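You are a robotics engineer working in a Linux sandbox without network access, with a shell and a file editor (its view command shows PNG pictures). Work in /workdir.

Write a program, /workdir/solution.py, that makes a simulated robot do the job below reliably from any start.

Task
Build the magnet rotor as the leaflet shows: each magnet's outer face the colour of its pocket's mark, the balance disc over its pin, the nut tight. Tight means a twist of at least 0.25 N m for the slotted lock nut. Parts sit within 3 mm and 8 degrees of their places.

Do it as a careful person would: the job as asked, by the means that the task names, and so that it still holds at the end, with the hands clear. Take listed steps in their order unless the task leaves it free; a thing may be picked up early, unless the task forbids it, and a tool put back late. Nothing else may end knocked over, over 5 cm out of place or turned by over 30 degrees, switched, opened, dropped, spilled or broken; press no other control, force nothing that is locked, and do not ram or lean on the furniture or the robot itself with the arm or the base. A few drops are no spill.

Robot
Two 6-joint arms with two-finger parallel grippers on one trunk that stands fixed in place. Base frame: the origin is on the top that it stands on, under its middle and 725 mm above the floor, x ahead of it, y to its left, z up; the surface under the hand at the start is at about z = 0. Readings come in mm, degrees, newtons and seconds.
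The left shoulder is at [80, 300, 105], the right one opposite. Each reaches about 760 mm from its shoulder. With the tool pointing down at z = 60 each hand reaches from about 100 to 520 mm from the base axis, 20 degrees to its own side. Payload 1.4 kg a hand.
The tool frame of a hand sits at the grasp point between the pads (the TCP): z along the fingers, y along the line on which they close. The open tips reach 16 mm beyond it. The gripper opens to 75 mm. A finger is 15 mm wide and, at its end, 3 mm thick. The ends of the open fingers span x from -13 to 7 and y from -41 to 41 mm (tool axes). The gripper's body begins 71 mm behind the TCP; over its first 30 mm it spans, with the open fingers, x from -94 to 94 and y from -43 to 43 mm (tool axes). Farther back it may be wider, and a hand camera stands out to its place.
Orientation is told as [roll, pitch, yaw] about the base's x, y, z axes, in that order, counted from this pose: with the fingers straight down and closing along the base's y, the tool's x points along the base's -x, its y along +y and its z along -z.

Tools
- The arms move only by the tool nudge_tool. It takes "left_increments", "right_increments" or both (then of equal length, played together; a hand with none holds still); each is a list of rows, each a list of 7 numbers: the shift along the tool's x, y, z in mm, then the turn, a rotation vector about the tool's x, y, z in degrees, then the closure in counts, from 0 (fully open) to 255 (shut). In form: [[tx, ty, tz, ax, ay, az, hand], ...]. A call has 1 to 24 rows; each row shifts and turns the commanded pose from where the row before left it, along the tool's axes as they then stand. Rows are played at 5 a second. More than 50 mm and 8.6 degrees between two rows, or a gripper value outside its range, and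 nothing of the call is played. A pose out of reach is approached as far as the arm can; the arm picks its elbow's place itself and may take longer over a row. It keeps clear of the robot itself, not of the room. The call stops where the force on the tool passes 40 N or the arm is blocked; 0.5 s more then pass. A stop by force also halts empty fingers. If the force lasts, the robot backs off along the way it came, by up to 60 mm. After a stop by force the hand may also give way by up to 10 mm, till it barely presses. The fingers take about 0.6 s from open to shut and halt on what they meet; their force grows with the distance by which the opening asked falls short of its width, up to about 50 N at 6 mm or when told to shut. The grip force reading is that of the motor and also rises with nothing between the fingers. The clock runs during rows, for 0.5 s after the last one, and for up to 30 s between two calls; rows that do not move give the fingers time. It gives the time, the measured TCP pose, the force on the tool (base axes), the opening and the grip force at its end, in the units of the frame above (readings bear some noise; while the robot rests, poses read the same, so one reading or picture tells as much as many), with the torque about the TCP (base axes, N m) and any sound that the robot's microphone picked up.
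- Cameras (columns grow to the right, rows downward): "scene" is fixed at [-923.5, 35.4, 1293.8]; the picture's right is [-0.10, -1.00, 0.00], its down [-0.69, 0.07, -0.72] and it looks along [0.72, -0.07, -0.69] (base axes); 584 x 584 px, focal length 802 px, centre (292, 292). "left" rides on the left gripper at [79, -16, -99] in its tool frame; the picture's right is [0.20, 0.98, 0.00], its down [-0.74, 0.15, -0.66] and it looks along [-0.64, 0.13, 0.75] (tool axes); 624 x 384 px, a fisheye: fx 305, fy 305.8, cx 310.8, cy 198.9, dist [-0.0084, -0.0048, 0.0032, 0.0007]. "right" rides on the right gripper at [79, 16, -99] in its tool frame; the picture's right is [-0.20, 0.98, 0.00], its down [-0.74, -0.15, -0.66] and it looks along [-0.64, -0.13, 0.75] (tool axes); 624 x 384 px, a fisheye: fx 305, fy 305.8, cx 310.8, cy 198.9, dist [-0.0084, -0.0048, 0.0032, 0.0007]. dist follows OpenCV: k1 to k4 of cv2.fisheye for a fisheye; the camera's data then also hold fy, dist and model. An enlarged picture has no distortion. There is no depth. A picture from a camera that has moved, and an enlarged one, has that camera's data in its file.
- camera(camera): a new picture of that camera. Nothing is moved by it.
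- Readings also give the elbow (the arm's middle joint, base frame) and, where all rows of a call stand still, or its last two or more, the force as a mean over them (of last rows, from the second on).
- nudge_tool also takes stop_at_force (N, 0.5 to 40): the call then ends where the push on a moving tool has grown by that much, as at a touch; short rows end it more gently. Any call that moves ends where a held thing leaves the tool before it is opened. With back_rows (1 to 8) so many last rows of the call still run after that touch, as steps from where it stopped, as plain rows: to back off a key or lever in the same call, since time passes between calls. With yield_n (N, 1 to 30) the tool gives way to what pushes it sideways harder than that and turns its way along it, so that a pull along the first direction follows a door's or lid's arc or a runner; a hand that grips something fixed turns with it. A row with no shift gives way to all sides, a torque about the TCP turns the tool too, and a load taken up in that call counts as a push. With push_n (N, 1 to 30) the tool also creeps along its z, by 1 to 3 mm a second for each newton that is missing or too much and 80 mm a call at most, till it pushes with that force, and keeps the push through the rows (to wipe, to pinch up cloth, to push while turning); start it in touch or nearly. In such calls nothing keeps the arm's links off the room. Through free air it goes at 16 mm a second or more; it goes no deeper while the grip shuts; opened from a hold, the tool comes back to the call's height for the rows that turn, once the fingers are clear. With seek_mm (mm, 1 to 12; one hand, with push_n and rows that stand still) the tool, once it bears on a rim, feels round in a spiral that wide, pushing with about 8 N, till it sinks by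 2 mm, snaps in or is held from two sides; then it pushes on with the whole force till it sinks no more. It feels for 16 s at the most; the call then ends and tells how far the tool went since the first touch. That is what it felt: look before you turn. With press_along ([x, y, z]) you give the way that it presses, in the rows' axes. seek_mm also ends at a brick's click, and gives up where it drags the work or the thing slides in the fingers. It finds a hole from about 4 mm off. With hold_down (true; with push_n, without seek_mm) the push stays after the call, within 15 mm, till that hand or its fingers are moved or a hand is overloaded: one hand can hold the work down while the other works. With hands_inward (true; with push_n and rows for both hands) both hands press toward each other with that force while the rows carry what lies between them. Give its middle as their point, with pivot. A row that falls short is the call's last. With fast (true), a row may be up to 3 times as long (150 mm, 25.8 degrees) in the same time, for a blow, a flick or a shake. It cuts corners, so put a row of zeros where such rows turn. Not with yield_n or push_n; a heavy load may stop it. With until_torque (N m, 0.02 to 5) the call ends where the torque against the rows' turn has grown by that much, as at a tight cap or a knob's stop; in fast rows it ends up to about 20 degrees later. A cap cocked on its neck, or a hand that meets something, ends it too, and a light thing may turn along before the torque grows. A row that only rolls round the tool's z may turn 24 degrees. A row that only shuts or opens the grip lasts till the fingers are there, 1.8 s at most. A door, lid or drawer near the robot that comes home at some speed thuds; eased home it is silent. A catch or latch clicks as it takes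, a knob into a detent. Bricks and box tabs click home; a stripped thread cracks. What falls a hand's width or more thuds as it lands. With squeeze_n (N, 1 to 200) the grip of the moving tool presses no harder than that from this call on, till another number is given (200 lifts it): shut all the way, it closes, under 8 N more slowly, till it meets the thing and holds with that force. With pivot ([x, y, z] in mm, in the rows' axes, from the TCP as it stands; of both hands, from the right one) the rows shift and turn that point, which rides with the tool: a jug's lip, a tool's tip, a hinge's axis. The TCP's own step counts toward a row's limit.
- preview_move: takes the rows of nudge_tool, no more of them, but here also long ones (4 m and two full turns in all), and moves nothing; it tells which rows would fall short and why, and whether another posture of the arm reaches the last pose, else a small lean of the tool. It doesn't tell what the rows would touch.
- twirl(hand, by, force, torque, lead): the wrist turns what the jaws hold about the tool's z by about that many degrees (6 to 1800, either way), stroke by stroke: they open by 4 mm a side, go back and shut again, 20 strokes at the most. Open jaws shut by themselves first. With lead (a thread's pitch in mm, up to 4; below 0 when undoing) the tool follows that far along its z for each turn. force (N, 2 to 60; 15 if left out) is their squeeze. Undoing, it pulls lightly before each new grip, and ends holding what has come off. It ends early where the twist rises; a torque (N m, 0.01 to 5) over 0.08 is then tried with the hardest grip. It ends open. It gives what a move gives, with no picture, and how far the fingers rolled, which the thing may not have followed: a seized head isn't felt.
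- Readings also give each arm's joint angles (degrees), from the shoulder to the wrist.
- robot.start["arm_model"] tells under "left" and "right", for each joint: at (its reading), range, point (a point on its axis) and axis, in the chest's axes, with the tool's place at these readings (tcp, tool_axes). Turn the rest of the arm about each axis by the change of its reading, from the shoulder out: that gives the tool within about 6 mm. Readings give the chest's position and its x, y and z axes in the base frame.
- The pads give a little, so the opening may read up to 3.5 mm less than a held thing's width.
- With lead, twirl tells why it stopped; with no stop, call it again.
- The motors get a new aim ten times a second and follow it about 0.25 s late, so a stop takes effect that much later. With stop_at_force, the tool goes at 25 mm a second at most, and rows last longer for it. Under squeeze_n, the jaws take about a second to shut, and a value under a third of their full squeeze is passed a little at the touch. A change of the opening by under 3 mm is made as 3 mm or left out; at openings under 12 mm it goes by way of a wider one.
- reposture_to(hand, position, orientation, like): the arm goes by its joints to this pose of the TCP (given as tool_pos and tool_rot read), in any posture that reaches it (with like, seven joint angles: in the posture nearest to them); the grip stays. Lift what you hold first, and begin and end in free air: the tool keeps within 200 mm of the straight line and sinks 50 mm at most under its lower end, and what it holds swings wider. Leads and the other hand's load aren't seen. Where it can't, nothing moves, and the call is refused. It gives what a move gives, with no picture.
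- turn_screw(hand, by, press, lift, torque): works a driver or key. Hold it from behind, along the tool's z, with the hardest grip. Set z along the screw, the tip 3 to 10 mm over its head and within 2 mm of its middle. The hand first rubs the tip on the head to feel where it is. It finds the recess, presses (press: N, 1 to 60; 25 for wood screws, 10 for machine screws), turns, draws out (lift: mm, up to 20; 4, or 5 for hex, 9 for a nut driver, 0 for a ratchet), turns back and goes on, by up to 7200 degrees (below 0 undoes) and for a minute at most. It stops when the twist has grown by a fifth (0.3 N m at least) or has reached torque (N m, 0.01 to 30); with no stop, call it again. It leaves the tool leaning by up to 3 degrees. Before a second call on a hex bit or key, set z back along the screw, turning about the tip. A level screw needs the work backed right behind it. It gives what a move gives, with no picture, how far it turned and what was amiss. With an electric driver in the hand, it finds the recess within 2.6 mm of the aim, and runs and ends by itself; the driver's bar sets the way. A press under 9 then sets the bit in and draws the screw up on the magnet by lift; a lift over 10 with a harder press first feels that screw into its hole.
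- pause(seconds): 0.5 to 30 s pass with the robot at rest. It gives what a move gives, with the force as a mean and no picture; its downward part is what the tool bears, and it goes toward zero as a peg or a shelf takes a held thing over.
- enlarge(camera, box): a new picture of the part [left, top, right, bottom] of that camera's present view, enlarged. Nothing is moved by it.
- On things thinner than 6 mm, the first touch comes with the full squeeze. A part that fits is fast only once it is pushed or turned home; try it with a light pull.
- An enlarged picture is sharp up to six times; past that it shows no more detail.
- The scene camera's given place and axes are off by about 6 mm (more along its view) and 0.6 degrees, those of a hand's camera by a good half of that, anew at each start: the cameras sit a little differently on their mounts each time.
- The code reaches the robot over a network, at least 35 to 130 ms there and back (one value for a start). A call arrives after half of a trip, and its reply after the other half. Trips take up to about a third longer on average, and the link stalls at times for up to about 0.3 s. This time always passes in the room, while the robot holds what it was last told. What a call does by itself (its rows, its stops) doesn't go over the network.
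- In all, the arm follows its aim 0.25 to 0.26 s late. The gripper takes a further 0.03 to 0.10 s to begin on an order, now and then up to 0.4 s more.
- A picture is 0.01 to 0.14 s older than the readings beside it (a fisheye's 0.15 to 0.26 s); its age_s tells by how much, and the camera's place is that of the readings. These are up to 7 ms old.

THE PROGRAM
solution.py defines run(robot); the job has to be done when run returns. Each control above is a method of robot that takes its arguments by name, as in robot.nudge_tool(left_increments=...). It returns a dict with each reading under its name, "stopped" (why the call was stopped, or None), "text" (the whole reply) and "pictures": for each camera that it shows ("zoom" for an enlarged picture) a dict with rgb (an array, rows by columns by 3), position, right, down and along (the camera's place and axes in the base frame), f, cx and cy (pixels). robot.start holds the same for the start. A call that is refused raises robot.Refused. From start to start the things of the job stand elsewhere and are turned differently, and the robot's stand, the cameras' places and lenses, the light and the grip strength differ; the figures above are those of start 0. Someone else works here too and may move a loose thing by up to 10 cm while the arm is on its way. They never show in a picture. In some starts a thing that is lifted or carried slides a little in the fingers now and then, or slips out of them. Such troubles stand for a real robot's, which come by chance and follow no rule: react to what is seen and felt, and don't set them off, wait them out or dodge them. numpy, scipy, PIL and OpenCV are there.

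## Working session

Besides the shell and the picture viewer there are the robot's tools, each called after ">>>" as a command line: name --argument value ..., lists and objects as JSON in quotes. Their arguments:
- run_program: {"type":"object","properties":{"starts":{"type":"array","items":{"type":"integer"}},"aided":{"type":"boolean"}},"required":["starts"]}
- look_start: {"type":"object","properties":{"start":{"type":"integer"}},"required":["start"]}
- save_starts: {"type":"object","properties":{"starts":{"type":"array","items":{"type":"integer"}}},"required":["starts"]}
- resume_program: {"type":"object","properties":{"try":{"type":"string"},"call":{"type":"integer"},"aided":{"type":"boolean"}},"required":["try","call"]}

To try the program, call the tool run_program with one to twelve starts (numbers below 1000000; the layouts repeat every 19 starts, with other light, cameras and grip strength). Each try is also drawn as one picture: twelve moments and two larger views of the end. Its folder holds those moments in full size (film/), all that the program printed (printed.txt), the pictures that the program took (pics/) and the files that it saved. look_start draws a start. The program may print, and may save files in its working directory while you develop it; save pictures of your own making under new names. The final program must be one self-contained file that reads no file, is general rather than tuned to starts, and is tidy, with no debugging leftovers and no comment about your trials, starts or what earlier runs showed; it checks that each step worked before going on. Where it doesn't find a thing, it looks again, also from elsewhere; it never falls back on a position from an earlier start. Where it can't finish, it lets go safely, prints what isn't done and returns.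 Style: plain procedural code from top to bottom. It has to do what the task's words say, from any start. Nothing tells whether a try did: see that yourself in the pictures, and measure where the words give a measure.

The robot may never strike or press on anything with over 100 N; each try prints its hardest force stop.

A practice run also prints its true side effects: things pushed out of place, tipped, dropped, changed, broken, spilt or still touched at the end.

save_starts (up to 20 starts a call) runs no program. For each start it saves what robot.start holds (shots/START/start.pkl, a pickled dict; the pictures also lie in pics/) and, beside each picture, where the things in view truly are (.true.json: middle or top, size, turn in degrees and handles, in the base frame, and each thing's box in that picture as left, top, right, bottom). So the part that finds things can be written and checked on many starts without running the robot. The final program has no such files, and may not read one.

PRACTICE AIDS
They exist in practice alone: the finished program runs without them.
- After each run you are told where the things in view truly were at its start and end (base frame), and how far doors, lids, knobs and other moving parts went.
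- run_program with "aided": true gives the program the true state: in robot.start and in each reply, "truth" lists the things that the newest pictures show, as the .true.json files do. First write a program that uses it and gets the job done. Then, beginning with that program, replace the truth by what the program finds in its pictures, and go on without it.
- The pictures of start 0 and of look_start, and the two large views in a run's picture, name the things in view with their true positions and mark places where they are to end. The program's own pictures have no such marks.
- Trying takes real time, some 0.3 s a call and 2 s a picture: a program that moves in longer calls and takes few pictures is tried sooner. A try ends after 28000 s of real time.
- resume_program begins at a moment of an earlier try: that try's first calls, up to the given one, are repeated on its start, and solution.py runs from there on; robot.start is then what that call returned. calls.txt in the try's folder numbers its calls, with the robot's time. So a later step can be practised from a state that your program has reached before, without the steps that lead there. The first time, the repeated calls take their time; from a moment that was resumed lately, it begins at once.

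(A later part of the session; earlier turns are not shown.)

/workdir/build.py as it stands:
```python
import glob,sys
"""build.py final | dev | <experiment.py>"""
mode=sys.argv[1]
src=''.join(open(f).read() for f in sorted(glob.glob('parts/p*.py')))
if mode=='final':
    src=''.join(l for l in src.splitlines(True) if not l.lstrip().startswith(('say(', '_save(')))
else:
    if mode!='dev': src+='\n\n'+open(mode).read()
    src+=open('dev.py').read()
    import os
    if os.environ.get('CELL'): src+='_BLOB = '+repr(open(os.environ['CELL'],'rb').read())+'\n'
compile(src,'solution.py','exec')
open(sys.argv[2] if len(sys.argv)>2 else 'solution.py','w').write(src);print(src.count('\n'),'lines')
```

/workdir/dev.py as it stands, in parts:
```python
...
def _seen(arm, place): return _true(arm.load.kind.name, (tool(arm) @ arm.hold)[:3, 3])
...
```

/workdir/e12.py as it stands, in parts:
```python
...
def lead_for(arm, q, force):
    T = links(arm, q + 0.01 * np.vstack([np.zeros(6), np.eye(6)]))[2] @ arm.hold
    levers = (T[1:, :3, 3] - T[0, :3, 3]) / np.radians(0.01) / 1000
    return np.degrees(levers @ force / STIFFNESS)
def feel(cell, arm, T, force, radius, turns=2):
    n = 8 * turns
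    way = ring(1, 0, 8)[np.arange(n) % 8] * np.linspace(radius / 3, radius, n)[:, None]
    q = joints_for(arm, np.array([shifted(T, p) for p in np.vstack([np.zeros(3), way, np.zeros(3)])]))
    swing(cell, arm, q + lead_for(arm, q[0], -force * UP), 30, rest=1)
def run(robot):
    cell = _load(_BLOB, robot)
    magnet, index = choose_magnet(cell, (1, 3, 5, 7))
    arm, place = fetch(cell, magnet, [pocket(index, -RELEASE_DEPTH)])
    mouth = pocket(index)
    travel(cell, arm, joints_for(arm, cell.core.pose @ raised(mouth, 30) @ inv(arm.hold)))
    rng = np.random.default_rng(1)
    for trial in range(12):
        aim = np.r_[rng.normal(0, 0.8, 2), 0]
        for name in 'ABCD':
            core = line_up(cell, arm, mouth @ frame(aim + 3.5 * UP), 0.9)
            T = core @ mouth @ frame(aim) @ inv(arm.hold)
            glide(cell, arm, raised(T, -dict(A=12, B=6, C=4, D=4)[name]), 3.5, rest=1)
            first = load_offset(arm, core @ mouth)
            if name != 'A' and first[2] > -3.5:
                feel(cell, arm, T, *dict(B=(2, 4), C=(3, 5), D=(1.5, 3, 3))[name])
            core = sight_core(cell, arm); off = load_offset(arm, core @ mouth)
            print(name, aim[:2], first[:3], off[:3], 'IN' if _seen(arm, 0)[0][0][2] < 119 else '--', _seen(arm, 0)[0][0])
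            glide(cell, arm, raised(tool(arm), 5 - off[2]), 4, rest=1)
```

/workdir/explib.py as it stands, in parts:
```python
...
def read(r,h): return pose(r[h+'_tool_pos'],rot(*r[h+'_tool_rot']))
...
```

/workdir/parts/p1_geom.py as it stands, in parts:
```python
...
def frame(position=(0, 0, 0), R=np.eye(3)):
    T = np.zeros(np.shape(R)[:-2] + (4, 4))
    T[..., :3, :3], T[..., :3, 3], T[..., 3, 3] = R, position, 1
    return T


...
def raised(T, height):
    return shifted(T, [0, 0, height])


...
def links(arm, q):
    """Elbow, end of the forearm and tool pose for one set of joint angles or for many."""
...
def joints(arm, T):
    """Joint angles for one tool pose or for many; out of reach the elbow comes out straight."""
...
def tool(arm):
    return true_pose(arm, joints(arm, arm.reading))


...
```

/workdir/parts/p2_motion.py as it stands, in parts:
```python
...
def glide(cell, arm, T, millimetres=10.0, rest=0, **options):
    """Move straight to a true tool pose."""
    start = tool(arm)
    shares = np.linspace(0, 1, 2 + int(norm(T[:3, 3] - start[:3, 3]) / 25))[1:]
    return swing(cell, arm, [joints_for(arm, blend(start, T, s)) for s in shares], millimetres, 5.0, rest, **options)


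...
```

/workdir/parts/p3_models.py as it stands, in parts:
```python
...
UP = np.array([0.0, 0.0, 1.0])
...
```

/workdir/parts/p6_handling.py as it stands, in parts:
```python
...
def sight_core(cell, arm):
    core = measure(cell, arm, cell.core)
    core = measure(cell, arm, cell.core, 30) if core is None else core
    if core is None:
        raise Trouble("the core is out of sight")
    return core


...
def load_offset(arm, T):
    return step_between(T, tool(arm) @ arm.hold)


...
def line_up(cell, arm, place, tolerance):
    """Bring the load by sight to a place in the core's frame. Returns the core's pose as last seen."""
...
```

```bash
cd /workdir && python - <<'E'
s=open('e12.py').read()
a=s.index("    for trial in range(12):")
s=s[:a]+'''    for trial in range(12):
        error = np.r_[rng.normal(0, 0.9, 2), 0]; out = ''
        for name in 'EFGH':
            q = joints(arm, arm.reading)
            way = (links(arm, q + lead_for(arm, q, UP))[2] @ arm.hold - links(arm, q)[2] @ arm.hold)[:3, 3]
            skid = (way / way[2] * [1, 1, 0]) @ (cell.core.pose @ mouth)[:3, :3]
            aim = error - dict(E=1.4, F=0, G=1.4, H=2.2)[name] * skid
            core = line_up(cell, arm, mouth @ frame(aim + 3.5 * UP), 0.9)
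            T = core @ mouth @ frame(aim) @ inv(arm.hold)
            glide(cell, arm, raised(T, -dict(E=7, F=7, G=12, H=7)[name]), 3.5, rest=1)
            first = load_offset(arm, core @ mouth); felt = name != 'G' and first[2] > -3.5
            if felt: feel(cell, arm, core @ mouth @ frame(error) @ inv(arm.hold), 2.5, 8, 3)
            core = sight_core(cell, arm); off = load_offset(arm, core @ mouth)
            out += f" {name}{'~' * felt}" + ('IN' if _seen(arm, 0)[0][0][2] < 119 else f'{off[:2]}')
            glide(cell, arm, raised(tool(arm), 5 - off[2]), 4, rest=1)
        print(error[:2], out)
    print(skid)
'''
open('e12.py','w').write(s)
E
CELL=runs/028_start62/cell219.pkl python build.py e12.py
```

```text
2014 lines
```

>>> resume_program --try "028_start62" --call 219 --aided true

```text
start 62: the program crashed; ended at 365 s after 25 calls; force stops 0; side effects: pm magnet5 is still touched; picture: runs/031_start62/film.png
truly, at the start (base frame, mm): rotor magnet middle [203.0, -150.0, 27.0], turned -12.0 degrees; rotor magnet middle [216.0, -87.0, 27.0], turned 168.0 degrees; rotor magnet middle [250.0, -159.0, 27.0], turned -12.0 degrees; rotor magnet middle [263.0, -97.0, 27.0], turned -12.0 degrees; rotor magnet middle [534.0, -299.0, 27.0], turned 115.0 degrees; rotor magnet middle [592.0, -272.0, 27.0], turned -65.0 degrees; rotor magnet middle [554.0, -342.0, 27.0], turned -65.0 degrees; rotor magnet middle [612.0, -315.0, 27.0], turned 115.0 degrees; balance disc middle [148.0, 63.0, 9.0], turned 82.0 degrees; slotted lock nut middle [504.0, -403.0, 7.0], turned 71.0 degrees; leaflet middle [539.0, 49.0, 133.0], turned -44.0 degrees; rotor core middle [403.0, -233.0, 84.0], turned -45.0 degrees; magnet holder middle [233.0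, -123.0, 10.0], turned -12.0 degrees
truly, at the end (base frame, mm): rotor magnet middle [434.0, -202.0, 76.0], turned 45.0 degrees; rotor magnet middle [372.0, -264.0, 76.0], turned -135.0 degrees; rotor magnet middle [359.0, -233.0, 76.0], turned 0.0 degrees; rotor magnet middle [372.0, -202.0, 76.0], turned 136.0 degrees; rotor magnet middle [534.0, -299.0, 27.0], turned 115.0 degrees; rotor magnet middle [403.0, -190.0, 113.0], turned -90.0 degrees; rotor magnet middle [434.0, -264.0, 76.0], turned -44.0 degrees; rotor magnet middle [612.0, -315.0, 27.0], turned 115.0 degrees; balance disc middle [148.0, 63.0, 9.0], turned 82.0 degrees; slotted lock nut middle [504.0, -403.0, 7.0], turned 71.0 degrees; rotor core middle [403.0, -233.0, 84.0], turned -45.0 degrees; magnet holder middle [233.0, -123.0, 10.0], turned -12.0 degrees; magnet holder middle [573.0, -307.0, 10.0], turned -65.0 degrees; leaflet middle [539.0, 49.0, 133.0], turned -44.0 degrees
Traceback (most recent call last):
  File "solution.py", line 2011, in run
    try: _run(_Robot(robot))
         ~~~~^^^^^^^^^^^^^^^
  File "solution.py", line 1930, in run
    out += f" {name}{'~' * felt}" + ('IN' if _seen(arm, 0)[0][0][2] < 119 else f'{off[:2]}')
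                     ~~~~^~~~~~
TypeError: can't multiply sequence by non-int of type 'numpy.bool'
```

```bash
cd /workdir && ls && wc -l parts/*.py && cat parts/p1_geom.py
```

```text
build.py
bundle.py
chk.py
dev.py
e1.py
e10.py
e11.py
e12.py
e2.py
e3.py
e4.py
e5.py
e6.py
e7.py
e8.py
e9.py
ebase.py
ed.py
exp.py
explib.py
kin0.py
lg.sh
lst.py
lst2.py
meas.py
mont.py
off.py
parts
parts_v1
pics
reach.py
runs
shots
solution.py
st.sh
start0
t1.py
t10.py
t11.py
t12.py
t13.py
t14.py
t15.py
t16.py
t17.py
t18.py
t19.py
t2.py
t20.py
t21.py
t22.py
t23.py
t24.py
t25.py
t26.py
t27.py
t28.py
t29.py
t3.py
t30.py
t31.py
t32.py
t33.py
t34.py
t35.py
t4.py
t5.py
t6.py
t7.py
t8.py
t9.py
tmp
vis0.py
  205 parts/p1_geom.py
  238 parts/p2_motion.py
  160 parts/p3_models.py
  398 parts/p4_vision.py
  288 parts/p5_search.py
  357 parts/p6_handling.py
  251 parts/p7_job.py
 1897 total
"""Builds the magnet rotor: red-marked pockets, blue-marked pockets, balance disc, lock nut.

Lengths are in mm and angles in degrees. A pose is a 4 x 4 matrix in the base frame.
The arms' readings are only roughly true, so every part is measured with the hand's own
camera, by fitting its edges, right before it is gripped or set down.
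"""
import itertools

import cv2
import numpy as np
from numpy.linalg import inv, norm
from scipy.optimize import least_squares, linear_sum_assignment
from scipy.spatial import ConvexHull
from scipy.spatial.transform import Rotation

# The robot.
DOWN = np.diag([-1.0, 1.0, -1.0])            # tool axes with the fingers straight down
SHOULDER = np.array([20.0, 0.0, 105.0])      # from the foot of an arm
UPPER_ARM = np.array([0.0, 0.0, 264.0])
FOREARM = np.array([245.0, 0.0, 60.0])
WRIST_DROP = np.array([0.0, 0.0, -74.0])
WRIST = np.array([-44.0, 0.0, -166.3])       # where the last two axes meet, in the tool frame
LOW = np.array([-140.0, -86.0, 16.0, -87.0, -85.0, -116.0])
HIGH = np.array([140.0, 116.0, 172.0, 87.0, 85.0, 116.0])
FRICTION = np.array([0.2, 0.5, 0.65, 0.5, 0.65, 0.35])   # degrees by which a joint trails its command
TUCKED = np.array([0.0, -35.0, 100.0, 82.0, 0.0, 0.0])
PARKED = np.array([0.0, -25.0, 75.0, 84.0, 0.0, 0.0])    # the hand is above everything
OPEN = 75.0
HOVER = 45.0
TIP_CORNERS = np.array([[6.5, 0.0, 16.0], [-5.0, 0.0, 16.0]])
FINGER = [(5, 1.5, 14, 2), (-3.5, 1.5, 14, 2), (4, 2.3, 5, 3.5), (-10, 2.3, 5, 3.5), (2.5, 3.5, -7, 5),
          (-19, 3.5, -7, 5), (0, 7, -22, 8), (-15, 7, -22, 8), (-29, 7, -22, 8), (-4, 12, -40, 13),
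          (-24, 12, -40, 13), (-46, 10, -40, 13), (-6, 15, -58, 18), (-35, 15, -58, 18), (-62, 10, -55, 16),
          (-85, 10, -55, 16)]                # spheres: x, distance outside the pad, z, radius
PALM = [[-22, -24, -82, 24], [-22, 24, -82, 24], [-74, -24, -82, 24], [-74, 24, -82, 24], [-44, 0, -120, 42]]
LINK_RADIUS = 48.0
# The room kept round the trunk and round an arm's foot: half sizes, corner radius, bottom and top.
TRUNK = [(0, 0, 58, -50, 55), (0, 0, 46, -50, 900)]
FOOT = [(0, 75, 43, -50, 58), (0, 0, 67, -50, 135), (0, 0, 55, -50, 250)]

# The parts. Each has its frame in the middle of its underside, the core in that of its top face.
CORE_TOP = 99.0
SHAFT_TOP = 52.0                             # above the core's top, as are the next three
NUT_CATCH = 24.0                             # where the thread takes hold of the nut
PIN_TOP = 10.0
HUB_TOP = 18.0
POCKET_RADIUS = 44.0
PIN_RADIUS = 29.0
MAGNET = np.array([8.0, 26.0, 45.0])         # the red face looks along +x
HOLDER_TOP = 19.0
SLOT_FLOOR = 4.5
PLATE_TOP = 5.0
NUT_HEIGHT = 13.0
PITCH = 1.5
FIRM_TWIST = 0.35                            # N m: the 0.25 asked for, and what the joints' friction may add
RELEASE_DEPTH = 22.0                         # from this deep in its pocket a magnet slides home


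class Record:
    """A plain bundle of named values."""

    def __init__(self, **values):
        vars(self).update(values)


class Trouble(Exception):
    """An attempt that has failed."""


# ---------------------------------------------------------------- geometry

def turn(axis, degrees):
    """Rotation matrices about x, y or z (axis 0, 1 or 2)."""
    angle = np.radians(degrees)
    i, j = (axis + 1) % 3, (axis + 2) % 3
    R = np.zeros(np.shape(angle) + (3, 3))
    R[..., axis, axis] = 1
    R[..., i, i] = R[..., j, j] = np.cos(angle)
    R[..., j, i] = np.sin(angle)
    R[..., i, j] = -np.sin(angle)
    return R


def frame(position=(0, 0, 0), R=np.eye(3)):
    T = np.zeros(np.shape(R)[:-2] + (4, 4))
    T[..., :3, :3], T[..., :3, 3], T[..., 3, 3] = R, position, 1
    return T


def flat(position, yaw=0.0):
    return frame(position, turn(2, yaw))


def carry(T, points):
    return np.asarray(points) @ T[:3, :3].T + T[:3, 3]


def shifted(T, by):
    return frame(T[..., :3, 3] + by, T[..., :3, :3])


def raised(T, height):
    return shifted(T, [0, 0, height])


def spun(T, point, yaw):
    """T turned about the upright through one of its points."""
    pivot = carry(T, point)
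    return flat(pivot, yaw) @ frame(-pivot) @ T


def step_pose(step):
    """The pose for a shift and a rotation vector, six numbers in all."""
    return frame(step[:3], Rotation.from_rotvec(step[3:], degrees=True).as_matrix())


def step_between(A, B):
    """The shift and the rotation vector that lead from A to B, in A's axes."""
    D = inv(A) @ B
    return np.r_[D[:3, 3], Rotation.from_matrix(D[:3, :3]).as_rotvec(degrees=True)]


def blend(A, B, share):
    return A @ step_pose(share * step_between(A, B))


def heading(vector):
    return np.degrees(np.arctan2(vector[1], vector[0]))


def wrap(degrees):
    return (degrees + 180) % 360 - 180


def angle_between(a, b):
    return np.degrees(np.arccos(np.clip(a @ b / norm(a) / norm(b), -1, 1)))


def apart(a, b):
    """Distance on the bench between two points or poses."""
    a, b = (p[:2, 3] if np.ndim(p) == 2 else np.asarray(p)[:2] for p in (a, b))
    return norm(a - b)


def ring(radius, z, count, start=0.0):
    angle = np.radians(start + np.arange(count) * 360 / count)
    return np.column_stack([radius * np.cos(angle), radius * np.sin(angle), np.full(count, float(z))])


def leaning(yaw, lean):
    """Tool axes with the fingers pointing down and, by the lean, towards the yaw."""
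    return turn(2, yaw) @ turn(1, -lean) @ DOWN


# ---------------------------------------------------------------- kinematics

def links(arm, q):
    """Elbow, end of the forearm and tool pose for one set of joint angles or for many."""
    q = np.moveaxis(np.asarray(q, float), -1, 0)
    swing = turn(2, q[0])
    pitch = swing @ turn(1, q[1] + q[2] + q[3] - 180)
    elbow = arm.foot + swing @ SHOULDER + swing @ turn(1, q[1]) @ UPPER_ARM
    forearm_end = elbow + swing @ turn(1, q[1] + q[2] - 90) @ FOREARM
    R = pitch @ turn(0, q[4]) @ turn(2, q[5]) @ DOWN
    return elbow, forearm_end, frame(forearm_end + pitch @ WRIST_DROP - R @ WRIST, R)


def joints(arm, T):
    """Joint angles for one tool pose or for many; out of reach the elbow comes out straight."""
    wrist = T[..., :3, 3] + T[..., :3, :3] @ WRIST - arm.foot
    swing = np.arctan2(wrist[..., 1], wrist[..., 0])
    M = turn(2, -np.degrees(swing)) @ T[..., :3, :3] @ DOWN
    pitch = np.arctan2(M[..., 0, 2], M[..., 2, 2])
    out = np.hypot(wrist[..., 0], wrist[..., 1]) - SHOULDER[0] - WRIST_DROP[2] * np.sin(pitch)
    up = wrist[..., 2] - SHOULDER[2] - WRIST_DROP[2] * np.cos(pitch)
    a, b, span = norm(UPPER_ARM), norm(FOREARM), np.hypot(out, up)
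    shoulder = np.arctan2(out, up) - np.arccos(np.clip((span**2 + a**2 - b**2) / (2 * span * a), -1, 1))
    elbow = np.arccos(np.clip((span**2 - a**2 - b**2) / (2 * a * b), -1, 1)) + np.arctan2(FOREARM[2], FOREARM[0])
    return np.degrees(np.stack([swing, shoulder, elbow, pitch + np.pi - shoulder - elbow,
                                -np.arcsin(np.clip(M[..., 1, 2], -1, 1)),
                                np.arctan2(M[..., 1, 0], M[..., 1, 1])], -1))


def true_pose(arm, q, errors=None):
    """Where the tool truly is at these readings of the joints."""
    errors = arm.errors if errors is None else errors
    return links(arm, q + errors[:6])[2] @ frame(errors[6:])


def joints_for(arm, T):
    """The readings of the joints at which the tool truly is at T."""
    return joints(arm, T @ frame(-arm.errors[6:])) - arm.errors[:6]


def tool(arm):
    return true_pose(arm, joints(arm, arm.reading))


def slack(arm, poses):
    """Degrees left to the nearest joint limit; below zero where a pose is out of reach."""
    T = np.asarray(poses) @ frame(-arm.errors[6:])
    q = joints(arm, T)
    read = q - arm.errors[:6]
    bend = (np.minimum(q, read)[..., 2] - 24) / 3
    return np.minimum(np.minimum(read - LOW, HIGH - read).min(-1), bend)
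```

```bash
cd /workdir && cat parts/p2_motion.py
```

```text
# ---------------------------------------------------------------- clearance

def hand_spheres(arm, opening):
    """Spheres that fill the hand, as x, y, z and radius in the tool frame."""
    fingers = [[x, side * (opening / 2 + out), z, radius] for x, out, z, radius in FINGER for side in (-1, 1)]
    camera = [[79, arm.mount[1, 3], -99, 18], [45, 0.7 * arm.mount[1, 3], -105, 12], [15, 0, -110, 14]]
    return np.array(fingers + camera + PALM, float)


def link_spheres(arm, q):
    """Centres of spheres of LINK_RADIUS along the links, and the tool poses."""
    elbow, forearm_end, T = links(arm, q)
    shoulder = arm.foot + turn(2, q[..., 0]) @ SHOULDER
    wrist = T[..., :3, 3] + T[..., :3, :3] @ WRIST
    outward = (turn(2, q[..., 0]) @ turn(1, q[..., 1:4].sum(-1) - 180))[..., 0]
    centres = [shoulder + s * (elbow - shoulder) for s in (0.4, 0.7, 1.0)]
    centres += [elbow + s * (forearm_end - elbow) for s in (0.25, 0.5, 0.75, 1.0)]
    return np.stack(centres + [wrist, wrist + 60 * outward], -2), T


def blocks_of(thing):
    """Upright rounded boxes round a thing: x, y, yaw, half sizes, corner radius, bottom, top."""
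    T = thing.pose
    if T[2, 2] < 0.98:
        top = carry(T, thing.kind.hull)[:, 2].max()
        return [[*carry(T, thing.kind.middle)[:2], 0, 0, 0, thing.kind.radius, -50, top]]
    return [[*carry(T, [x, y, 0])[:2], heading(T[:3, 0]), half_x, half_y, radius, -50, T[2, 3] + top]
            for x, y, half_x, half_y, radius, top in thing.kind.blocks]


def obstacles(cell, arm, spare):
    """Blocks round all that an arm may hit; the other arm is parked whenever this one moves."""
    other = cell.arms[arm is cell.arms[0]]
    centres, T = link_spheres(other, PARKED)
    spheres = [(centre, LINK_RADIUS) for centre in centres]
    spheres += [(centre, 70) for centre in carry(T, [[-20, 0, -30], [-50, 0, -90], [50, 0, -99]])]
    rows = [[x, y, 0, 0, 0, radius, z - radius, z + radius] for (x, y, z), radius in spheres]
    rows += [[0, 0, 0, *size] for size in TRUNK] + [[*other.foot[:2], 0, *size] for size in FOOT]
    for thing in cell.things:
        if thing is not spare and thing is not arm.load:
            rows += blocks_of(thing)
    return rows


def gaps(points, blocks):
    """Distance from each point to the nearest block or to the bench."""
    x, y, z = np.moveaxis(np.asarray(points, np.float32), -1, 0)
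    least = z.copy()
    for bx, by, yaw, half_x, half_y, radius, bottom, top in np.array(blocks, np.float32):
        cos, sin = np.cos(np.radians(yaw)), np.sin(np.radians(yaw))
        u, v = abs((x - bx) * cos + (y - by) * sin) - half_x, abs((y - by) * cos - (x - bx) * sin) - half_y
        side = np.hypot(u.clip(0), v.clip(0)) + np.maximum(u, v).clip(max=0) - radius
        level = np.maximum(z - top, bottom - z)
        least = np.minimum(least, np.hypot(side.clip(0), level.clip(0)) + np.maximum(side, level).clip(max=0))
    return least


def clearance(cell, arm, q, opening, spare=None, fine=False):
    """The smallest gap round the arm at each set of true joint angles.

    Fine work brings the fingertips close to things on purpose, so there their gaps count for more.
    """
    blocks = obstacles(cell, arm, spare)
    centres, T = link_spheres(arm, q)
    spheres = hand_spheres(arm, opening)
    if arm.load is not None and not fine:
        points = carry(arm.hold, arm.load.kind.hull)
        spheres = np.vstack([spheres, np.column_stack([points, np.zeros(len(points))])])
    points = np.einsum("nij,sj->nsi", T[:, :3, :3], spheres[:, :3]) + T[:, None, :3, 3]
    hand = gaps(points, blocks + [[*arm.foot[:2], 0, *size] for size in FOOT]) - spheres[:, 3]
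    if fine:
        hand *= np.clip(25 / spheres[:, 3], 1, 10)
    return np.minimum(hand.min(1), gaps(centres, blocks).min(1) - LINK_RADIUS)


def comfort(cell, arm, poses, opening, rise=0.0, spare=None):
    """How easily the arm works at each tool pose and above it; below zero where it cannot."""
    score = np.minimum(4 * np.minimum(slack(arm, poses), slack(arm, raised(poses, rise))) - 8, 25)
    for height in {0.0, rise}:
        fit = score > 0
        if fit.any():
            q = joints(arm, raised(poses[fit], height))
            score[fit] = np.minimum(score[fit], clearance(cell, arm, q, opening, spare, fine=True))
    return score


def within_reach(cell, arm, T):
    q = joints(arm, T[None])
    return slack(arm, T) > 0 and clearance(cell, arm, q, arm.width, fine=True)[0] > -2


# ---------------------------------------------------------------- moving

def listen(cell, reply):
    for arm in cell.arms:
        roll, pitch, yaw = reply[arm.name + "_tool_rot"]
        arm.reading = frame(reply[arm.name + "_tool_pos"], turn(2, yaw) @ turn(1, pitch) @ turn(0, roll) @ DOWN)
        arm.width = reply[arm.name + "_width"]
        arm.moment = np.array(reply[arm.name + "_moment"])


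def play(cell, arm, path, rest=0, **options):
    """Command these sets of joint readings, one a row. Tells whether the arm got through them."""
    poses = list(links(arm, np.reshape(path, (-1, 6)))[2])
    poses += [poses[-1] if poses else arm.command] * rest
    closure = int(round(255 * (1 - arm.opening / OPEN)))
    for first in range(0, len(poses), 24):
        batch = [arm.command] + poses[first:first + 24]
        rows = [[*step_between(A, B).tolist(), closure] for A, B in zip(batch, batch[1:])]
        reply = cell.robot.nudge_tool(**{arm.name + "_increments": rows}, **options)
        listen(cell, reply)
        cut_short = bool(reply["stopped"]) or "out of reach" in reply["text"]
        arm.command = arm.reading if cut_short else batch[-1]
        if arm.load is not None and arm.width < arm.grasp.width - 5:
            lose_load(cell, arm)
        if cut_short:
            return False
    return True


def lose_load(cell, arm):
    thing, arm.load, arm.sag = arm.load, None, arm.bare_sag
    mislay(cell, thing, tool(arm) @ arm.hold)
    raise Trouble(f"the {thing.kind.name} slipped out of the fingers")


def mislay(cell, thing, T):
    """Put a thing, last known to be near T, on the list of those to look for."""
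    cell.things = [other for other in cell.things if thing not in (other, other.holder)]
    thing.pose, thing.holder, thing.sighting = T, None, None
    cell.missing.append(thing)


def paced(arm, corners, millimetres, degrees):
    """Joint angles along the straight lines between these, spaced by the tool's travel."""
    path = []
    for a, b in zip(corners, corners[1:]):
        T = links(arm, np.linspace(a, b, 13))[2]
        steps = np.array([step_between(A, B) for A, B in zip(T, T[1:])])
        count = 12 * max(norm(steps[:, :3], axis=1).max() / millimetres, norm(steps[:, 3:], axis=1).max() / degrees)
        path += list(np.linspace(a, b, int(np.ceil(count)) + 1)[1:])
    return np.reshape(path, (-1, 6))


def swing(cell, arm, corners, millimetres=35.0, degrees=8.0, rest=1, **options):
    """Move by the joints through these readings."""
    aims, last = [joints(arm, arm.command)], joints(arm, arm.reading)
    for q in corners:
        lag = np.where(abs(q - last) > 0.15, FRICTION * np.sign(q - last), arm.lag)
        if (lag != arm.lag).any():
            aims.append(last + arm.sag + lag + 0.1 * (q - last))
        aims.append(q + arm.sag + lag)
        last, arm.lag = q, lag
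    return play(cell, arm, paced(arm, aims, millimetres, degrees), rest, **options)


def glide(cell, arm, T, millimetres=10.0, rest=0, **options):
    """Move straight to a true tool pose."""
    start = tool(arm)
    shares = np.linspace(0, 1, 2 + int(norm(T[:3, 3] - start[:3, 3]) / 25))[1:]
    return swing(cell, arm, [joints_for(arm, blend(start, T, s)) for s in shares], millimetres, 5.0, rest, **options)


def float_to(cell, arm, T, millimetres=10.0):
    """Glide through free air, learn from the miss how the arm sags, and make up for it."""
    goal = joints_for(arm, T)
    for _ in range(3):
        moving = abs(goal - joints(arm, arm.reading)) > 0.6
        glide(cell, arm, T, millimetres, rest=1)
        short = goal - joints(arm, arm.reading)
        say('float', step_between(T, tool(arm)), short * 10, moving * 1)
        if apart(T, tool(arm)) < 2.5 and abs(T[2, 3] - tool(arm)[2, 3]) < 2.5:
            return
        arm.sag += 0.8 * short.clip(-2.5, 2.5) * moving


def settle(cell, arm, T, tolerance, point=(0, 0, 0), tries=6):
    """Work against the joints' friction until a point of the tool frame lies where it would at T."""
    goal = joints_for(arm, T)
    for _ in range(tries):
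        miss = (carry(T, point) - carry(tool(arm), point)) * [1, 1, 0.7]
        if norm(miss) < tolerance and norm(step_between(tool(arm), T)[3:]) < 1.5:
            return True
        short = goal - joints(arm, arm.reading)
        pull = np.sign(short) * (joints(arm, arm.command) - joints(arm, arm.reading) - arm.sag)
        pull = np.where(abs(short) > 0.1, np.clip(pull, 0.6 * FRICTION, 3 * FRICTION), pull)
        arm.lag = np.sign(short) * pull
        play(cell, arm, [goal + arm.sag + arm.lag], rest=1)
    return False


def route(cell, arm, goal):
    """Joint readings through which the arm gets to the goal: as low a way as stays well clear."""
    start = joints(arm, arm.reading)
    wanted = min(25.0, clearance(cell, arm, np.array([start, goal]) + arm.errors[:6], arm.opening).min() - 1)
    ways = []
    for first, second in sorted(itertools.product((0, 0.08, 0.2, 0.4, 0.7, 1), repeat=2), key=sum):
        corners = [q + share * np.r_[0, (PARKED - q)[1:5], 0] for q, share in ((start, first), (goal, second))] + [goal]
        path = np.vstack([np.linspace(a, b, 2 + int(abs(b - a).max())) for a, b in zip([start] + corners, corners)])
        gap = clearance(cell, arm, path + arm.errors[:6], arm.opening)
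        if gap.min() >= wanted and (gap < 25).sum() <= 8:
            return corners
        ways.append((gap.min() < min(wanted, 5), (25 - gap).clip(0).sum(), corners))
    blocked, _, corners = min(ways, key=lambda way: way[:2])
    if blocked:
        raise Trouble(f"the {arm.name} arm finds no clear way")
    return corners


def travel(cell, arm, goal, opening=None):
    """Go through free air to these joint readings, and learn by how much the arm sags there."""
    if goal is not PARKED:
        park(cell, cell.arms[arm is cell.arms[0]])
    arm.opening = arm.opening if opening is None else opening
    for _ in range(2):
        through = swing(cell, arm, route(cell, arm, goal), 35.0 if arm.load is None else 28.0, rest=2)
        trail = joints(arm, arm.command) - joints(arm, arm.reading) - arm.sag
        say('travel', arm.name, goal, trail / FRICTION, arm.sag * 10)
        if not through or abs(trail).max() > 8:
            arm.command = arm.reading
            raise Trouble(f"the {arm.name} arm was stopped on its way")
        arm.lag = np.where(abs(trail) > 0.5 * FRICTION, FRICTION * np.sign(trail), arm.lag)
        excess = trail - trail.clip(-1.3 * FRICTION, 1.3 * FRICTION)
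        arm.sag += excess
        if abs(excess).max() < 1:
            return


def set_opening(cell, arm, opening, **options):
    arm.opening = min(opening, OPEN)
    play(cell, arm, [], rest=3, **options)


def park(cell, arm):
    if abs(joints(arm, arm.reading) - PARKED).max() > 5:
        travel(cell, arm, PARKED)
```

```bash
cd /workdir && cat parts/p6_handling.py
```

```text
# ---------------------------------------------------------------- planning grips

END_OVER_END = frame(MAGNET[2] * UP, turn(0, 180))       # takes a magnet into itself


def grasp_of(kind, yaw, lean):
    """A way to grip a thing: the tool's pose in the thing's frame, the grip's width and the opening before it."""
    R = leaning(yaw, lean)
    if kind is BAR:
        depth, width = MAGNET[1::-1] if yaw % 180 else MAGNET[:2]
        pose, underside = frame((MAGNET[2] - 7) * UP, R) @ frame((1, 0, -8)), -turn(2, yaw)[:, 0]
        beyond = (carry(pose, TIP_CORNERS) @ underside).max() + 0.8 - depth / 2
        pose = shifted(pose, -underside * max(beyond, 0) * (lean <= -40))
    else:
        floor, width = (PLATE_TOP, 42.0) if kind is DISC else (0.0, 38.0)
        pose = frame((0, 0, 0), R) @ frame((-0.75, 0, -10))
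        pose = raised(pose, floor + 2 - carry(pose, TIP_CORNERS)[:, 2].min())
    return Record(pose=pose, width=width, opening=width + 14, lean=lean)


def grasps_of(kind):
    """The grips with a lean of -40 and beyond are those for a magnet that lies on its side."""
    if kind is BAR:
        leans = [*range(-30, 51, 5), -40, -45, -50, -60, -75, -90, -105]
        return [grasp_of(kind, yaw, lean) for yaw in range(0, 360, 90) for lean in leans]
    return [grasp_of(kind, yaw, lean) for yaw in range(0, 360, 10) for lean in range(-20, 51, 5)]


def hooks_of(kind):
    """Ways to set the shut fingertips into the bore of the disc or the nut."""
    tip = (kind.hull[:, 2].max() - 7) * UP
    return [Record(pose=frame(tip, leaning(yaw, lean) @ turn(2, roll)) @ frame((-0.75, 0, -16)), opening=0.0, lean=lean)
            for yaw in range(0, 360, 15) for lean in range(0, 51, 5) for roll in range(-90, 91, 45)]


def ease(cell, grasps, T, rise, spare=None):
    """For each arm and each grasp, how easily a thing is gripped at T and lifted; zero if it can't be."""
    poses, openings = T @ np.array([grasp.pose for grasp in grasps]), np.array([grasp.opening for grasp in grasps])
    tilts = np.degrees(np.arccos(np.clip(-poses[:, 2, 2], -1, 1)))
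    room = np.zeros((2, len(grasps)))
    for (side, arm), opening in itertools.product(enumerate(cell.arms), set(openings)):
        tried = (openings == opening) & (tilts < 56)
        room[side, tried] = comfort(cell, arm, poses[tried], opening, rise, spare)
    return np.where(room > 1, room.clip(max=15) + 16 - 0.3 * tilts, 0)


def frames_of(thing):
    """A lying magnet may be taken by either end."""
    return [thing.pose] + [thing.pose @ END_OVER_END] * int(thing.kind is BAR and thing.pose[2, 2] < 0.7)


def ease_of_taking(cell, grasps, thing):
    return np.max([ease(cell, grasps, T, HOVER, thing) for T in frames_of(thing)], axis=0)


def ease_of_giving(cell, grasps, thing, place):
    """The same for a place on the core, where the hand's camera must also have a fair view of the work."""
    rise = (30 if thing.kind is BAR else SHAFT_TOP + 20) - place[2, 3]
    score, mouth = ease(cell, grasps, cell.core.pose @ place, rise, thing), raised(place, -place[2, 3])
    for side, arm in enumerate(cell.arms):
        eyes = (mouth @ np.array([grasp.pose for grasp in grasps]) @ arm.mount)[:, :3, 3]
        slant = np.degrees(np.arctan2(norm(eyes[:, :2] - mouth[:2, 3], axis=1), eyes[:, 2]))
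        score[side, (slant > 72) | (slant < 36) & (thing.kind is DISC)] = 0
        if thing.kind is BAR:
            hidden = ~in_sight(eyes, mouth[:3, 3], [drum(11, 0, SHAFT_TOP, 8)], 6)
            score[side] = np.where(hidden | (slant > 62), score[side].clip(max=8), score[side])
    return score


def best_of(cell, scores):
    """The place of the best score; after setbacks chance has a say, so that another way gets tried."""
    scores = np.where(scores > 0, scores + cell.chance.uniform(0, 3 * cell.setbacks, scores.shape), 0)
    return np.unravel_index(scores.argmax(), scores.shape)


def elbow_room(cell, thing, spots):
    """How far each spot on the bench is from the robot and from all that is known but this thing."""
    blocks = [[*row[:6], -50, 900] for arm in cell.arms for row in obstacles(cell, arm, thing) if row[6] < 0]
    return gaps(spots + 400 * UP, blocks)


def bare_spots(cell, thing, near):
    """Spots on the bench with room for a thing, nearest first."""
    need = thing.kind.radius + 25
    spots = BENCH[::9, ::9][cell.room[::9, ::9] > need]
    spots = spots[(elbow_room(cell, thing, spots) > need) & (spots[:, 0] > 120)]
    return sorted(spots, key=lambda spot: apart(spot, near))[:60]


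def stages(cell, thing):
    """Poses on the bare bench in which a thing can be set down, those on its way to the core first."""
    sides = [np.eye(3)]
    if thing.kind is BAR and thing.pose[2, 2] < 0.7:
        sides += [max(LYING, key=lambda R: R[2] @ T[2, :3]) for T in frames_of(thing)]
    spots = bare_spots(cell, thing, (thing.pose + cell.core.pose) / 2)
    return [resting(thing.kind, spot, turn(2, yaw) @ R) for spot in spots for R in sides for yaw in range(0, 360, 45)]


def choose_stage(cell, thing, grasps, take, give):
    """Where to set a thing down so that the next grip takes it further: the pose, and the ease of getting there."""
    if thing.pose[2, 2] < 0.7:
        give = np.maximum(give, [8 * (grasp.lean in (-45, -50)) for grasp in grasps])
    best, most = None, 0
    for T in stages(cell, thing):
        there = ease(cell, grasps, T, HOVER, thing)
        first = np.minimum(take, there)
        score = min(first.max(), np.minimum(there, give).max()) + first.max() / 100
        if score > most:
            best, most = (T, first), score
        if most > 0.85 * min(take.max(), give.max(), 28):
            break
    if best is None:
        raise Trouble(f"no arm can handle the {thing.kind.name} where it is")
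    return best


def best_stroke(cell, thing, low, high):
    """The arm, the grasp and the range of its yaw for turning a thing on the shaft, between two heights."""
    yaws, strokes, scores = np.arange(0, 720, 5), [], []
    for arm, lean in itertools.product(cell.arms, range(0, 41, 5)):
        grasp = grasp_of(thing.kind, 0, lean)
        poses = cell.core.pose @ frame(low * UP, turn(2, yaws)) @ grasp.pose
        fit = comfort(cell, arm, poses, grasp.opening, high - low, thing) > 6
        for first, beyond in np.flatnonzero(np.diff(np.r_[0, fit, 0])).reshape(-1, 2):
            strokes.append(Record(arm=arm, grasp=grasp, low=yaws[first], high=yaws[beyond - 1]))
            scores.append((min(yaws[beyond - 1] - yaws[first], 200) - lean) / 5)
    if max(scores, default=0) < 5:
        raise Trouble(f"no arm can turn the {thing.kind.name}")
    return strokes[best_of(cell, np.array(scores))[0]]


# ---------------------------------------------------------------- handling

def sight(cell, arm, thing):
    """The pose of a thing on the bench as seen from where the arm is; if it isn't there, it counts as missing."""
    base = thing.holder or thing
    T = measure(cell, arm, base)
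    T = measure(cell, arm, base, 35) if T is None else T
    if T is None:
        mislay(cell, base, base.pose)
        raise Trouble(f"the {base.kind.name} is not where it was")
    T = read_details(cell, base, T)
    if thing not in cell.things:
        raise Trouble("the magnet is not in its slot")
    return T if base is thing else T @ thing.slot


def sight_core(cell, arm):
    core = measure(cell, arm, cell.core)
    core = measure(cell, arm, cell.core, 30) if core is None else core
    if core is None:
        raise Trouble("the core is out of sight")
    return core


def sight_on_shaft(cell, arm, thing):
    """The core's pose, with the slot of a thing on its shaft measured anew."""
    core = sight_core(cell, arm)
    if not measure_on_shaft(cell, thing, core):
        mislay(cell, thing, thing.pose)
        raise Trouble(f"the {thing.kind.name} does not show on the shaft")
    return core


def shut_on(cell, arm, goal, grasp, name):
    """Go to a pose and shut the fingers there on a thing. Returns by how much the pose was missed."""
    glide(cell, arm, goal, rest=1)
    settle(cell, arm, goal, 1.2)
    off = step_between(goal, tool(arm))
    if norm(off[:3]) < 4:
        set_opening(cell, arm, 0)
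    say('grip', off, 'width', arm.width)
    if not -3.5 < arm.width - grasp.width < 1.5:
        set_opening(cell, arm, grasp.opening)
        raise Trouble(f"the fingers did not close on the {name}")
    return off


def grip(cell, arm, thing, grasp, T):
    """Come down on a thing at T and take hold of it."""
    float_to(cell, arm, raised(T @ grasp.pose, 22))
    off = shut_on(cell, arm, T @ grasp.pose, grasp, thing.kind.name)
    arm.load, arm.load_seen, arm.grasp, arm.bare_sag = thing, False, grasp, arm.sag.copy()
    arm.hold = arm.gripped = frame(-off[:3] * [0.5, 0, 0.7]) @ inv(grasp.pose)
    thing.holder, thing.sighting, thing.handled = None, None, True


def approach(cell, arm, thing, grasp):
    """Bring the hand over a thing, ready for this grasp. Returns the thing's pose as seen from there."""
    planned = thing.pose
    travel(cell, arm, joints_for(arm, raised(planned @ grasp.pose, HOVER)), grasp.opening)
    T = sight(cell, arm, thing)
    if apart(T, planned) > 20 or norm(step_between(planned, T)[3:]) > 12:
        raise Trouble(f"the {thing.kind.name} lies otherwise than thought")
    return T


def pick(cell, side, thing, grasp):
    """Pick a thing up from the bench or from its holder, and lift it. Returns the arm."""
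    arm = cell.arms[side]
    thing.pose = max(frames_of(thing), key=lambda T: ease(cell, [grasp], T, HOVER, thing)[side, 0])
    say('pick', thing.kind.name, arm.name, thing.pose[:3, 3], 'lean', grasp.lean, 'width', grasp.width)
    T = approach(cell, arm, thing, grasp)
    grip(cell, arm, thing, grasp, T)
    float_to(cell, arm, raised(T @ grasp.pose, HOVER), 8)
    return arm


def rake(cell, thing):
    """Slide a disc or nut that lies too far out or too close in for a grip to a better place, by its bore."""
    hooks, grasps = hooks_of(thing.kind), grasps_of(thing.kind)
    for spot in bare_spots(cell, thing, thing.pose):
        way = np.linspace(thing.pose[:3, 3], spot, 13)
        poses, room = [shifted(thing.pose, point - way[0]) for point in way], elbow_room(cell, thing, way)
        if room.min() >= min(room[0], thing.kind.radius) and ease(cell, grasps, poses[-1], HOVER, thing).max() > 18:
            scores = np.min([ease(cell, hooks, T, HOVER, thing) for T in poses[::4]], axis=0)
            if scores.max() > 0:
                break
    else:
        raise Trouble(f"no arm reaches the {thing.kind.name}")
    side, index = best_of(cell, scores)
    arm = cell.arms[side]
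    say('rake', arm.name, way[0], spot, scores.max(), hooks[index].pose[:3, 2], joints(arm, poses[0] @ hooks[index].pose))
    park(cell, arm)
    hooked = approach(cell, arm, thing, hooks[index]) @ hooks[index].pose
    thing.pose, thing.sighting, thing.handled = poses[-1], None, True
    float_to(cell, arm, raised(hooked, 20))
    pressed = raised(hooked, -hooks[index].lean / 4)       # or leaning fingers would ride up over the rim
    glide(cell, arm, pressed, 5, rest=1)
    say('hooked', step_between(hooked, tool(arm)), tool(arm)[:3, 3] - hooked[:3, 3])
    swing(cell, arm, [joints_for(arm, shifted(pressed, point - way[0])) for point in way], 8, rest=1)
    say('dragged', tool(arm)[:3, 3] - hooked[:3, 3] - spot + way[0])
    float_to(cell, arm, raised(shifted(hooked, spot - way[0]), HOVER))
    sight(cell, arm, thing)


def load_offset(arm, T):
    return step_between(T, tool(arm) @ arm.hold)


def on_shaft(cell, T):
    return apart(T, cell.core.pose) < 9 and T[2, 3] < CORE_TOP + SHAFT_TOP - 2


def let_go(cell, arm, rise):
    """Take the pressure off, open the fingers and draw the hand up."""
    glide(cell, arm, tool(arm))
    thing, arm.load, arm.sag = arm.load, None, arm.bare_sag
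    thing.pose = tool(arm) @ arm.hold
    if on_shaft(cell, thing.pose):
        thing.holder, thing.slot = cell.core, inv(cell.core.pose) @ thing.pose
    set_opening(cell, arm, arm.grasp.width + 9)
    glide(cell, arm, raised(tool(arm), rise), rest=2)


def put_down(cell, arm, T):
    """Set the load on the bench."""
    thing = arm.load
    travel(cell, arm, joints_for(arm, raised(T @ inv(arm.hold), 35)))
    measure_load(cell, arm, close_up(cell, arm, carry(tool(arm) @ arm.hold, thing.kind.hull), 14))
    float_to(cell, arm, raised(T @ inv(arm.hold), 14), 8)
    glide(cell, arm, raised(T @ inv(arm.hold), -8), 2.5, rest=1)
    say('put down', load_offset(arm, T), _seen(arm, T))
    let_go(cell, arm, HOVER)
    thing.pose = shifted(T, (thing.pose - T)[:3, 3] * [1, 1, 0])


def fetch(cell, thing, places, costs=0):
    """Get a thing into a hand that can take it to one of these places on the core. Returns the arm and the place.

    Where no single grip will do, the thing is set down on the bench and gripped anew.
    """
    grasps = grasps_of(thing.kind)
    for _ in range(4):
        take = ease_of_taking(cell, grasps, thing)
        give = np.array([ease_of_giving(cell, grasps, thing, place) for place in places])
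        direct = np.minimum(take, give)
        say('fetch', take.max(), give.max(), direct.max())
        if take.max() < 9 and thing.kind is not BAR:
            rake(cell, thing)
            continue
        if direct.max() > 7:
            number, side, index = best_of(cell, np.where(direct > 7, direct + 20 - np.reshape(costs, (-1, 1, 1)), 0))
            return pick(cell, side, thing, grasps[index]), places[number]
        stage, scores = choose_stage(cell, thing, grasps, take, give.max(0))
        say('stage', stage[:3, 3], stage[2, :3], scores.max())
        side, index = best_of(cell, scores)
        put_down(cell, pick(cell, side, thing, grasps[index]), stage)
    raise Trouble(f"no grip takes the {thing.kind.name} to the core")


def line_up(cell, arm, place, tolerance):
    """Bring the load by sight to a place in the core's frame. Returns the core's pose as last seen."""
    for _ in range(4):
        core = sight_core(cell, arm)
        off, goal = load_offset(arm, core @ place), core @ place @ inv(arm.hold)
        say('line up', off, step_between(arm.gripped, arm.hold), _seen(arm, place))
        if not within_reach(cell, arm, goal) or arm.load.kind is BAR and not arm.load_seen:
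            raise Trouble(f"the {arm.load.kind.name} sits badly in the fingers")
        if norm(off[:2]) < tolerance and abs(off[2]) < 2.5 and norm(off[3:]) < 2:
            break
        if norm(off[:3]) > 3:
            float_to(cell, arm, goal, 6)
        settle(cell, arm, goal, 0.7 * tolerance, arm.hold[:3, 3])
    return core


def enter(cell, arm, mouth, above, tolerance):
    """Take the load to a mouth, given in the core's frame, and lower it in; where it lands on the rim, aim anew."""
    travel(cell, arm, joints_for(arm, cell.core.pose @ raised(mouth, above) @ inv(arm.hold)))
    aim = np.zeros(3)
    for attempt in range(8):
        core = line_up(cell, arm, mouth @ frame(aim + 3.5 * UP), tolerance)
        glide(cell, arm, core @ mouth @ frame(aim - 12 * UP) @ inv(arm.hold), 3.5, rest=1)
        say('enter', attempt, aim, load_offset(arm, core @ mouth))
        core = sight_core(cell, arm)
        off = load_offset(arm, core @ mouth)
        say('  seen', off, _seen(arm, mouth))
        if off[2] < -6 and norm(off[:2]) < 4:
            return core
        aim[:2] = (0.7 * aim[:2] - 0.6 * off[:2] + cell.chance.normal(0, 0.15 * attempt, 2)).clip(-2, 2)
        glide(cell, arm, raised(tool(arm), 4 - off[2]), 4, rest=1)
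    raise Trouble(f"the {arm.load.kind.name} does not go in")


def hand_yaw(stroke, axis):
    middle = (stroke.low + stroke.high) / 2
    return middle + wrap(heading((inv(axis) @ tool(stroke.arm))[:3, 1]) - 90 - middle)


def stroke_pose(stroke, axis, yaw, height=0.0):
    return axis @ flat(height * UP, yaw) @ stroke.grasp.pose


def sweep(cell, stroke, axis, yaw, lead=0.0, pace=8.0):
    """Take the hand round the shaft from where it is to this yaw, sinking by the lead for each turn."""
    start = hand_yaw(stroke, axis)
    corners = [joints_for(stroke.arm, stroke_pose(stroke, axis, angle, lead * (angle - stroke.high) / 360))
               for angle in np.linspace(start, yaw, 2 + int(abs(yaw - start) / 7))[1:]]
    swing(cell, stroke.arm, corners, 30.0, pace, rest=2)


def free_hands(cell):
    """Draw back from whatever is near, and set down what is held."""
    for arm in cell.arms:
        if arm.load is not None and on_shaft(cell, tool(arm) @ arm.hold):
            let_go(cell, arm, 0)
        rises = [rise for rise in (15, 30, 45, 60) if slack(arm, raised(tool(arm), rise)) > 0]
        if rises and tool(arm)[2, 3] < CORE_TOP + SHAFT_TOP + 30:
            glide(cell, arm, raised(tool(arm), max(rises)), rest=1)
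        if arm.load is not None:
            arm.load.pose = tool(arm) @ arm.hold
            grasps = [Record(pose=inv(arm.hold), opening=arm.grasp.opening, lean=0)]
            take = np.array([[20.0 * (other is arm)] for other in cell.arms])
            put_down(cell, arm, choose_stage(cell, arm.load, grasps, take, take)[0])
```

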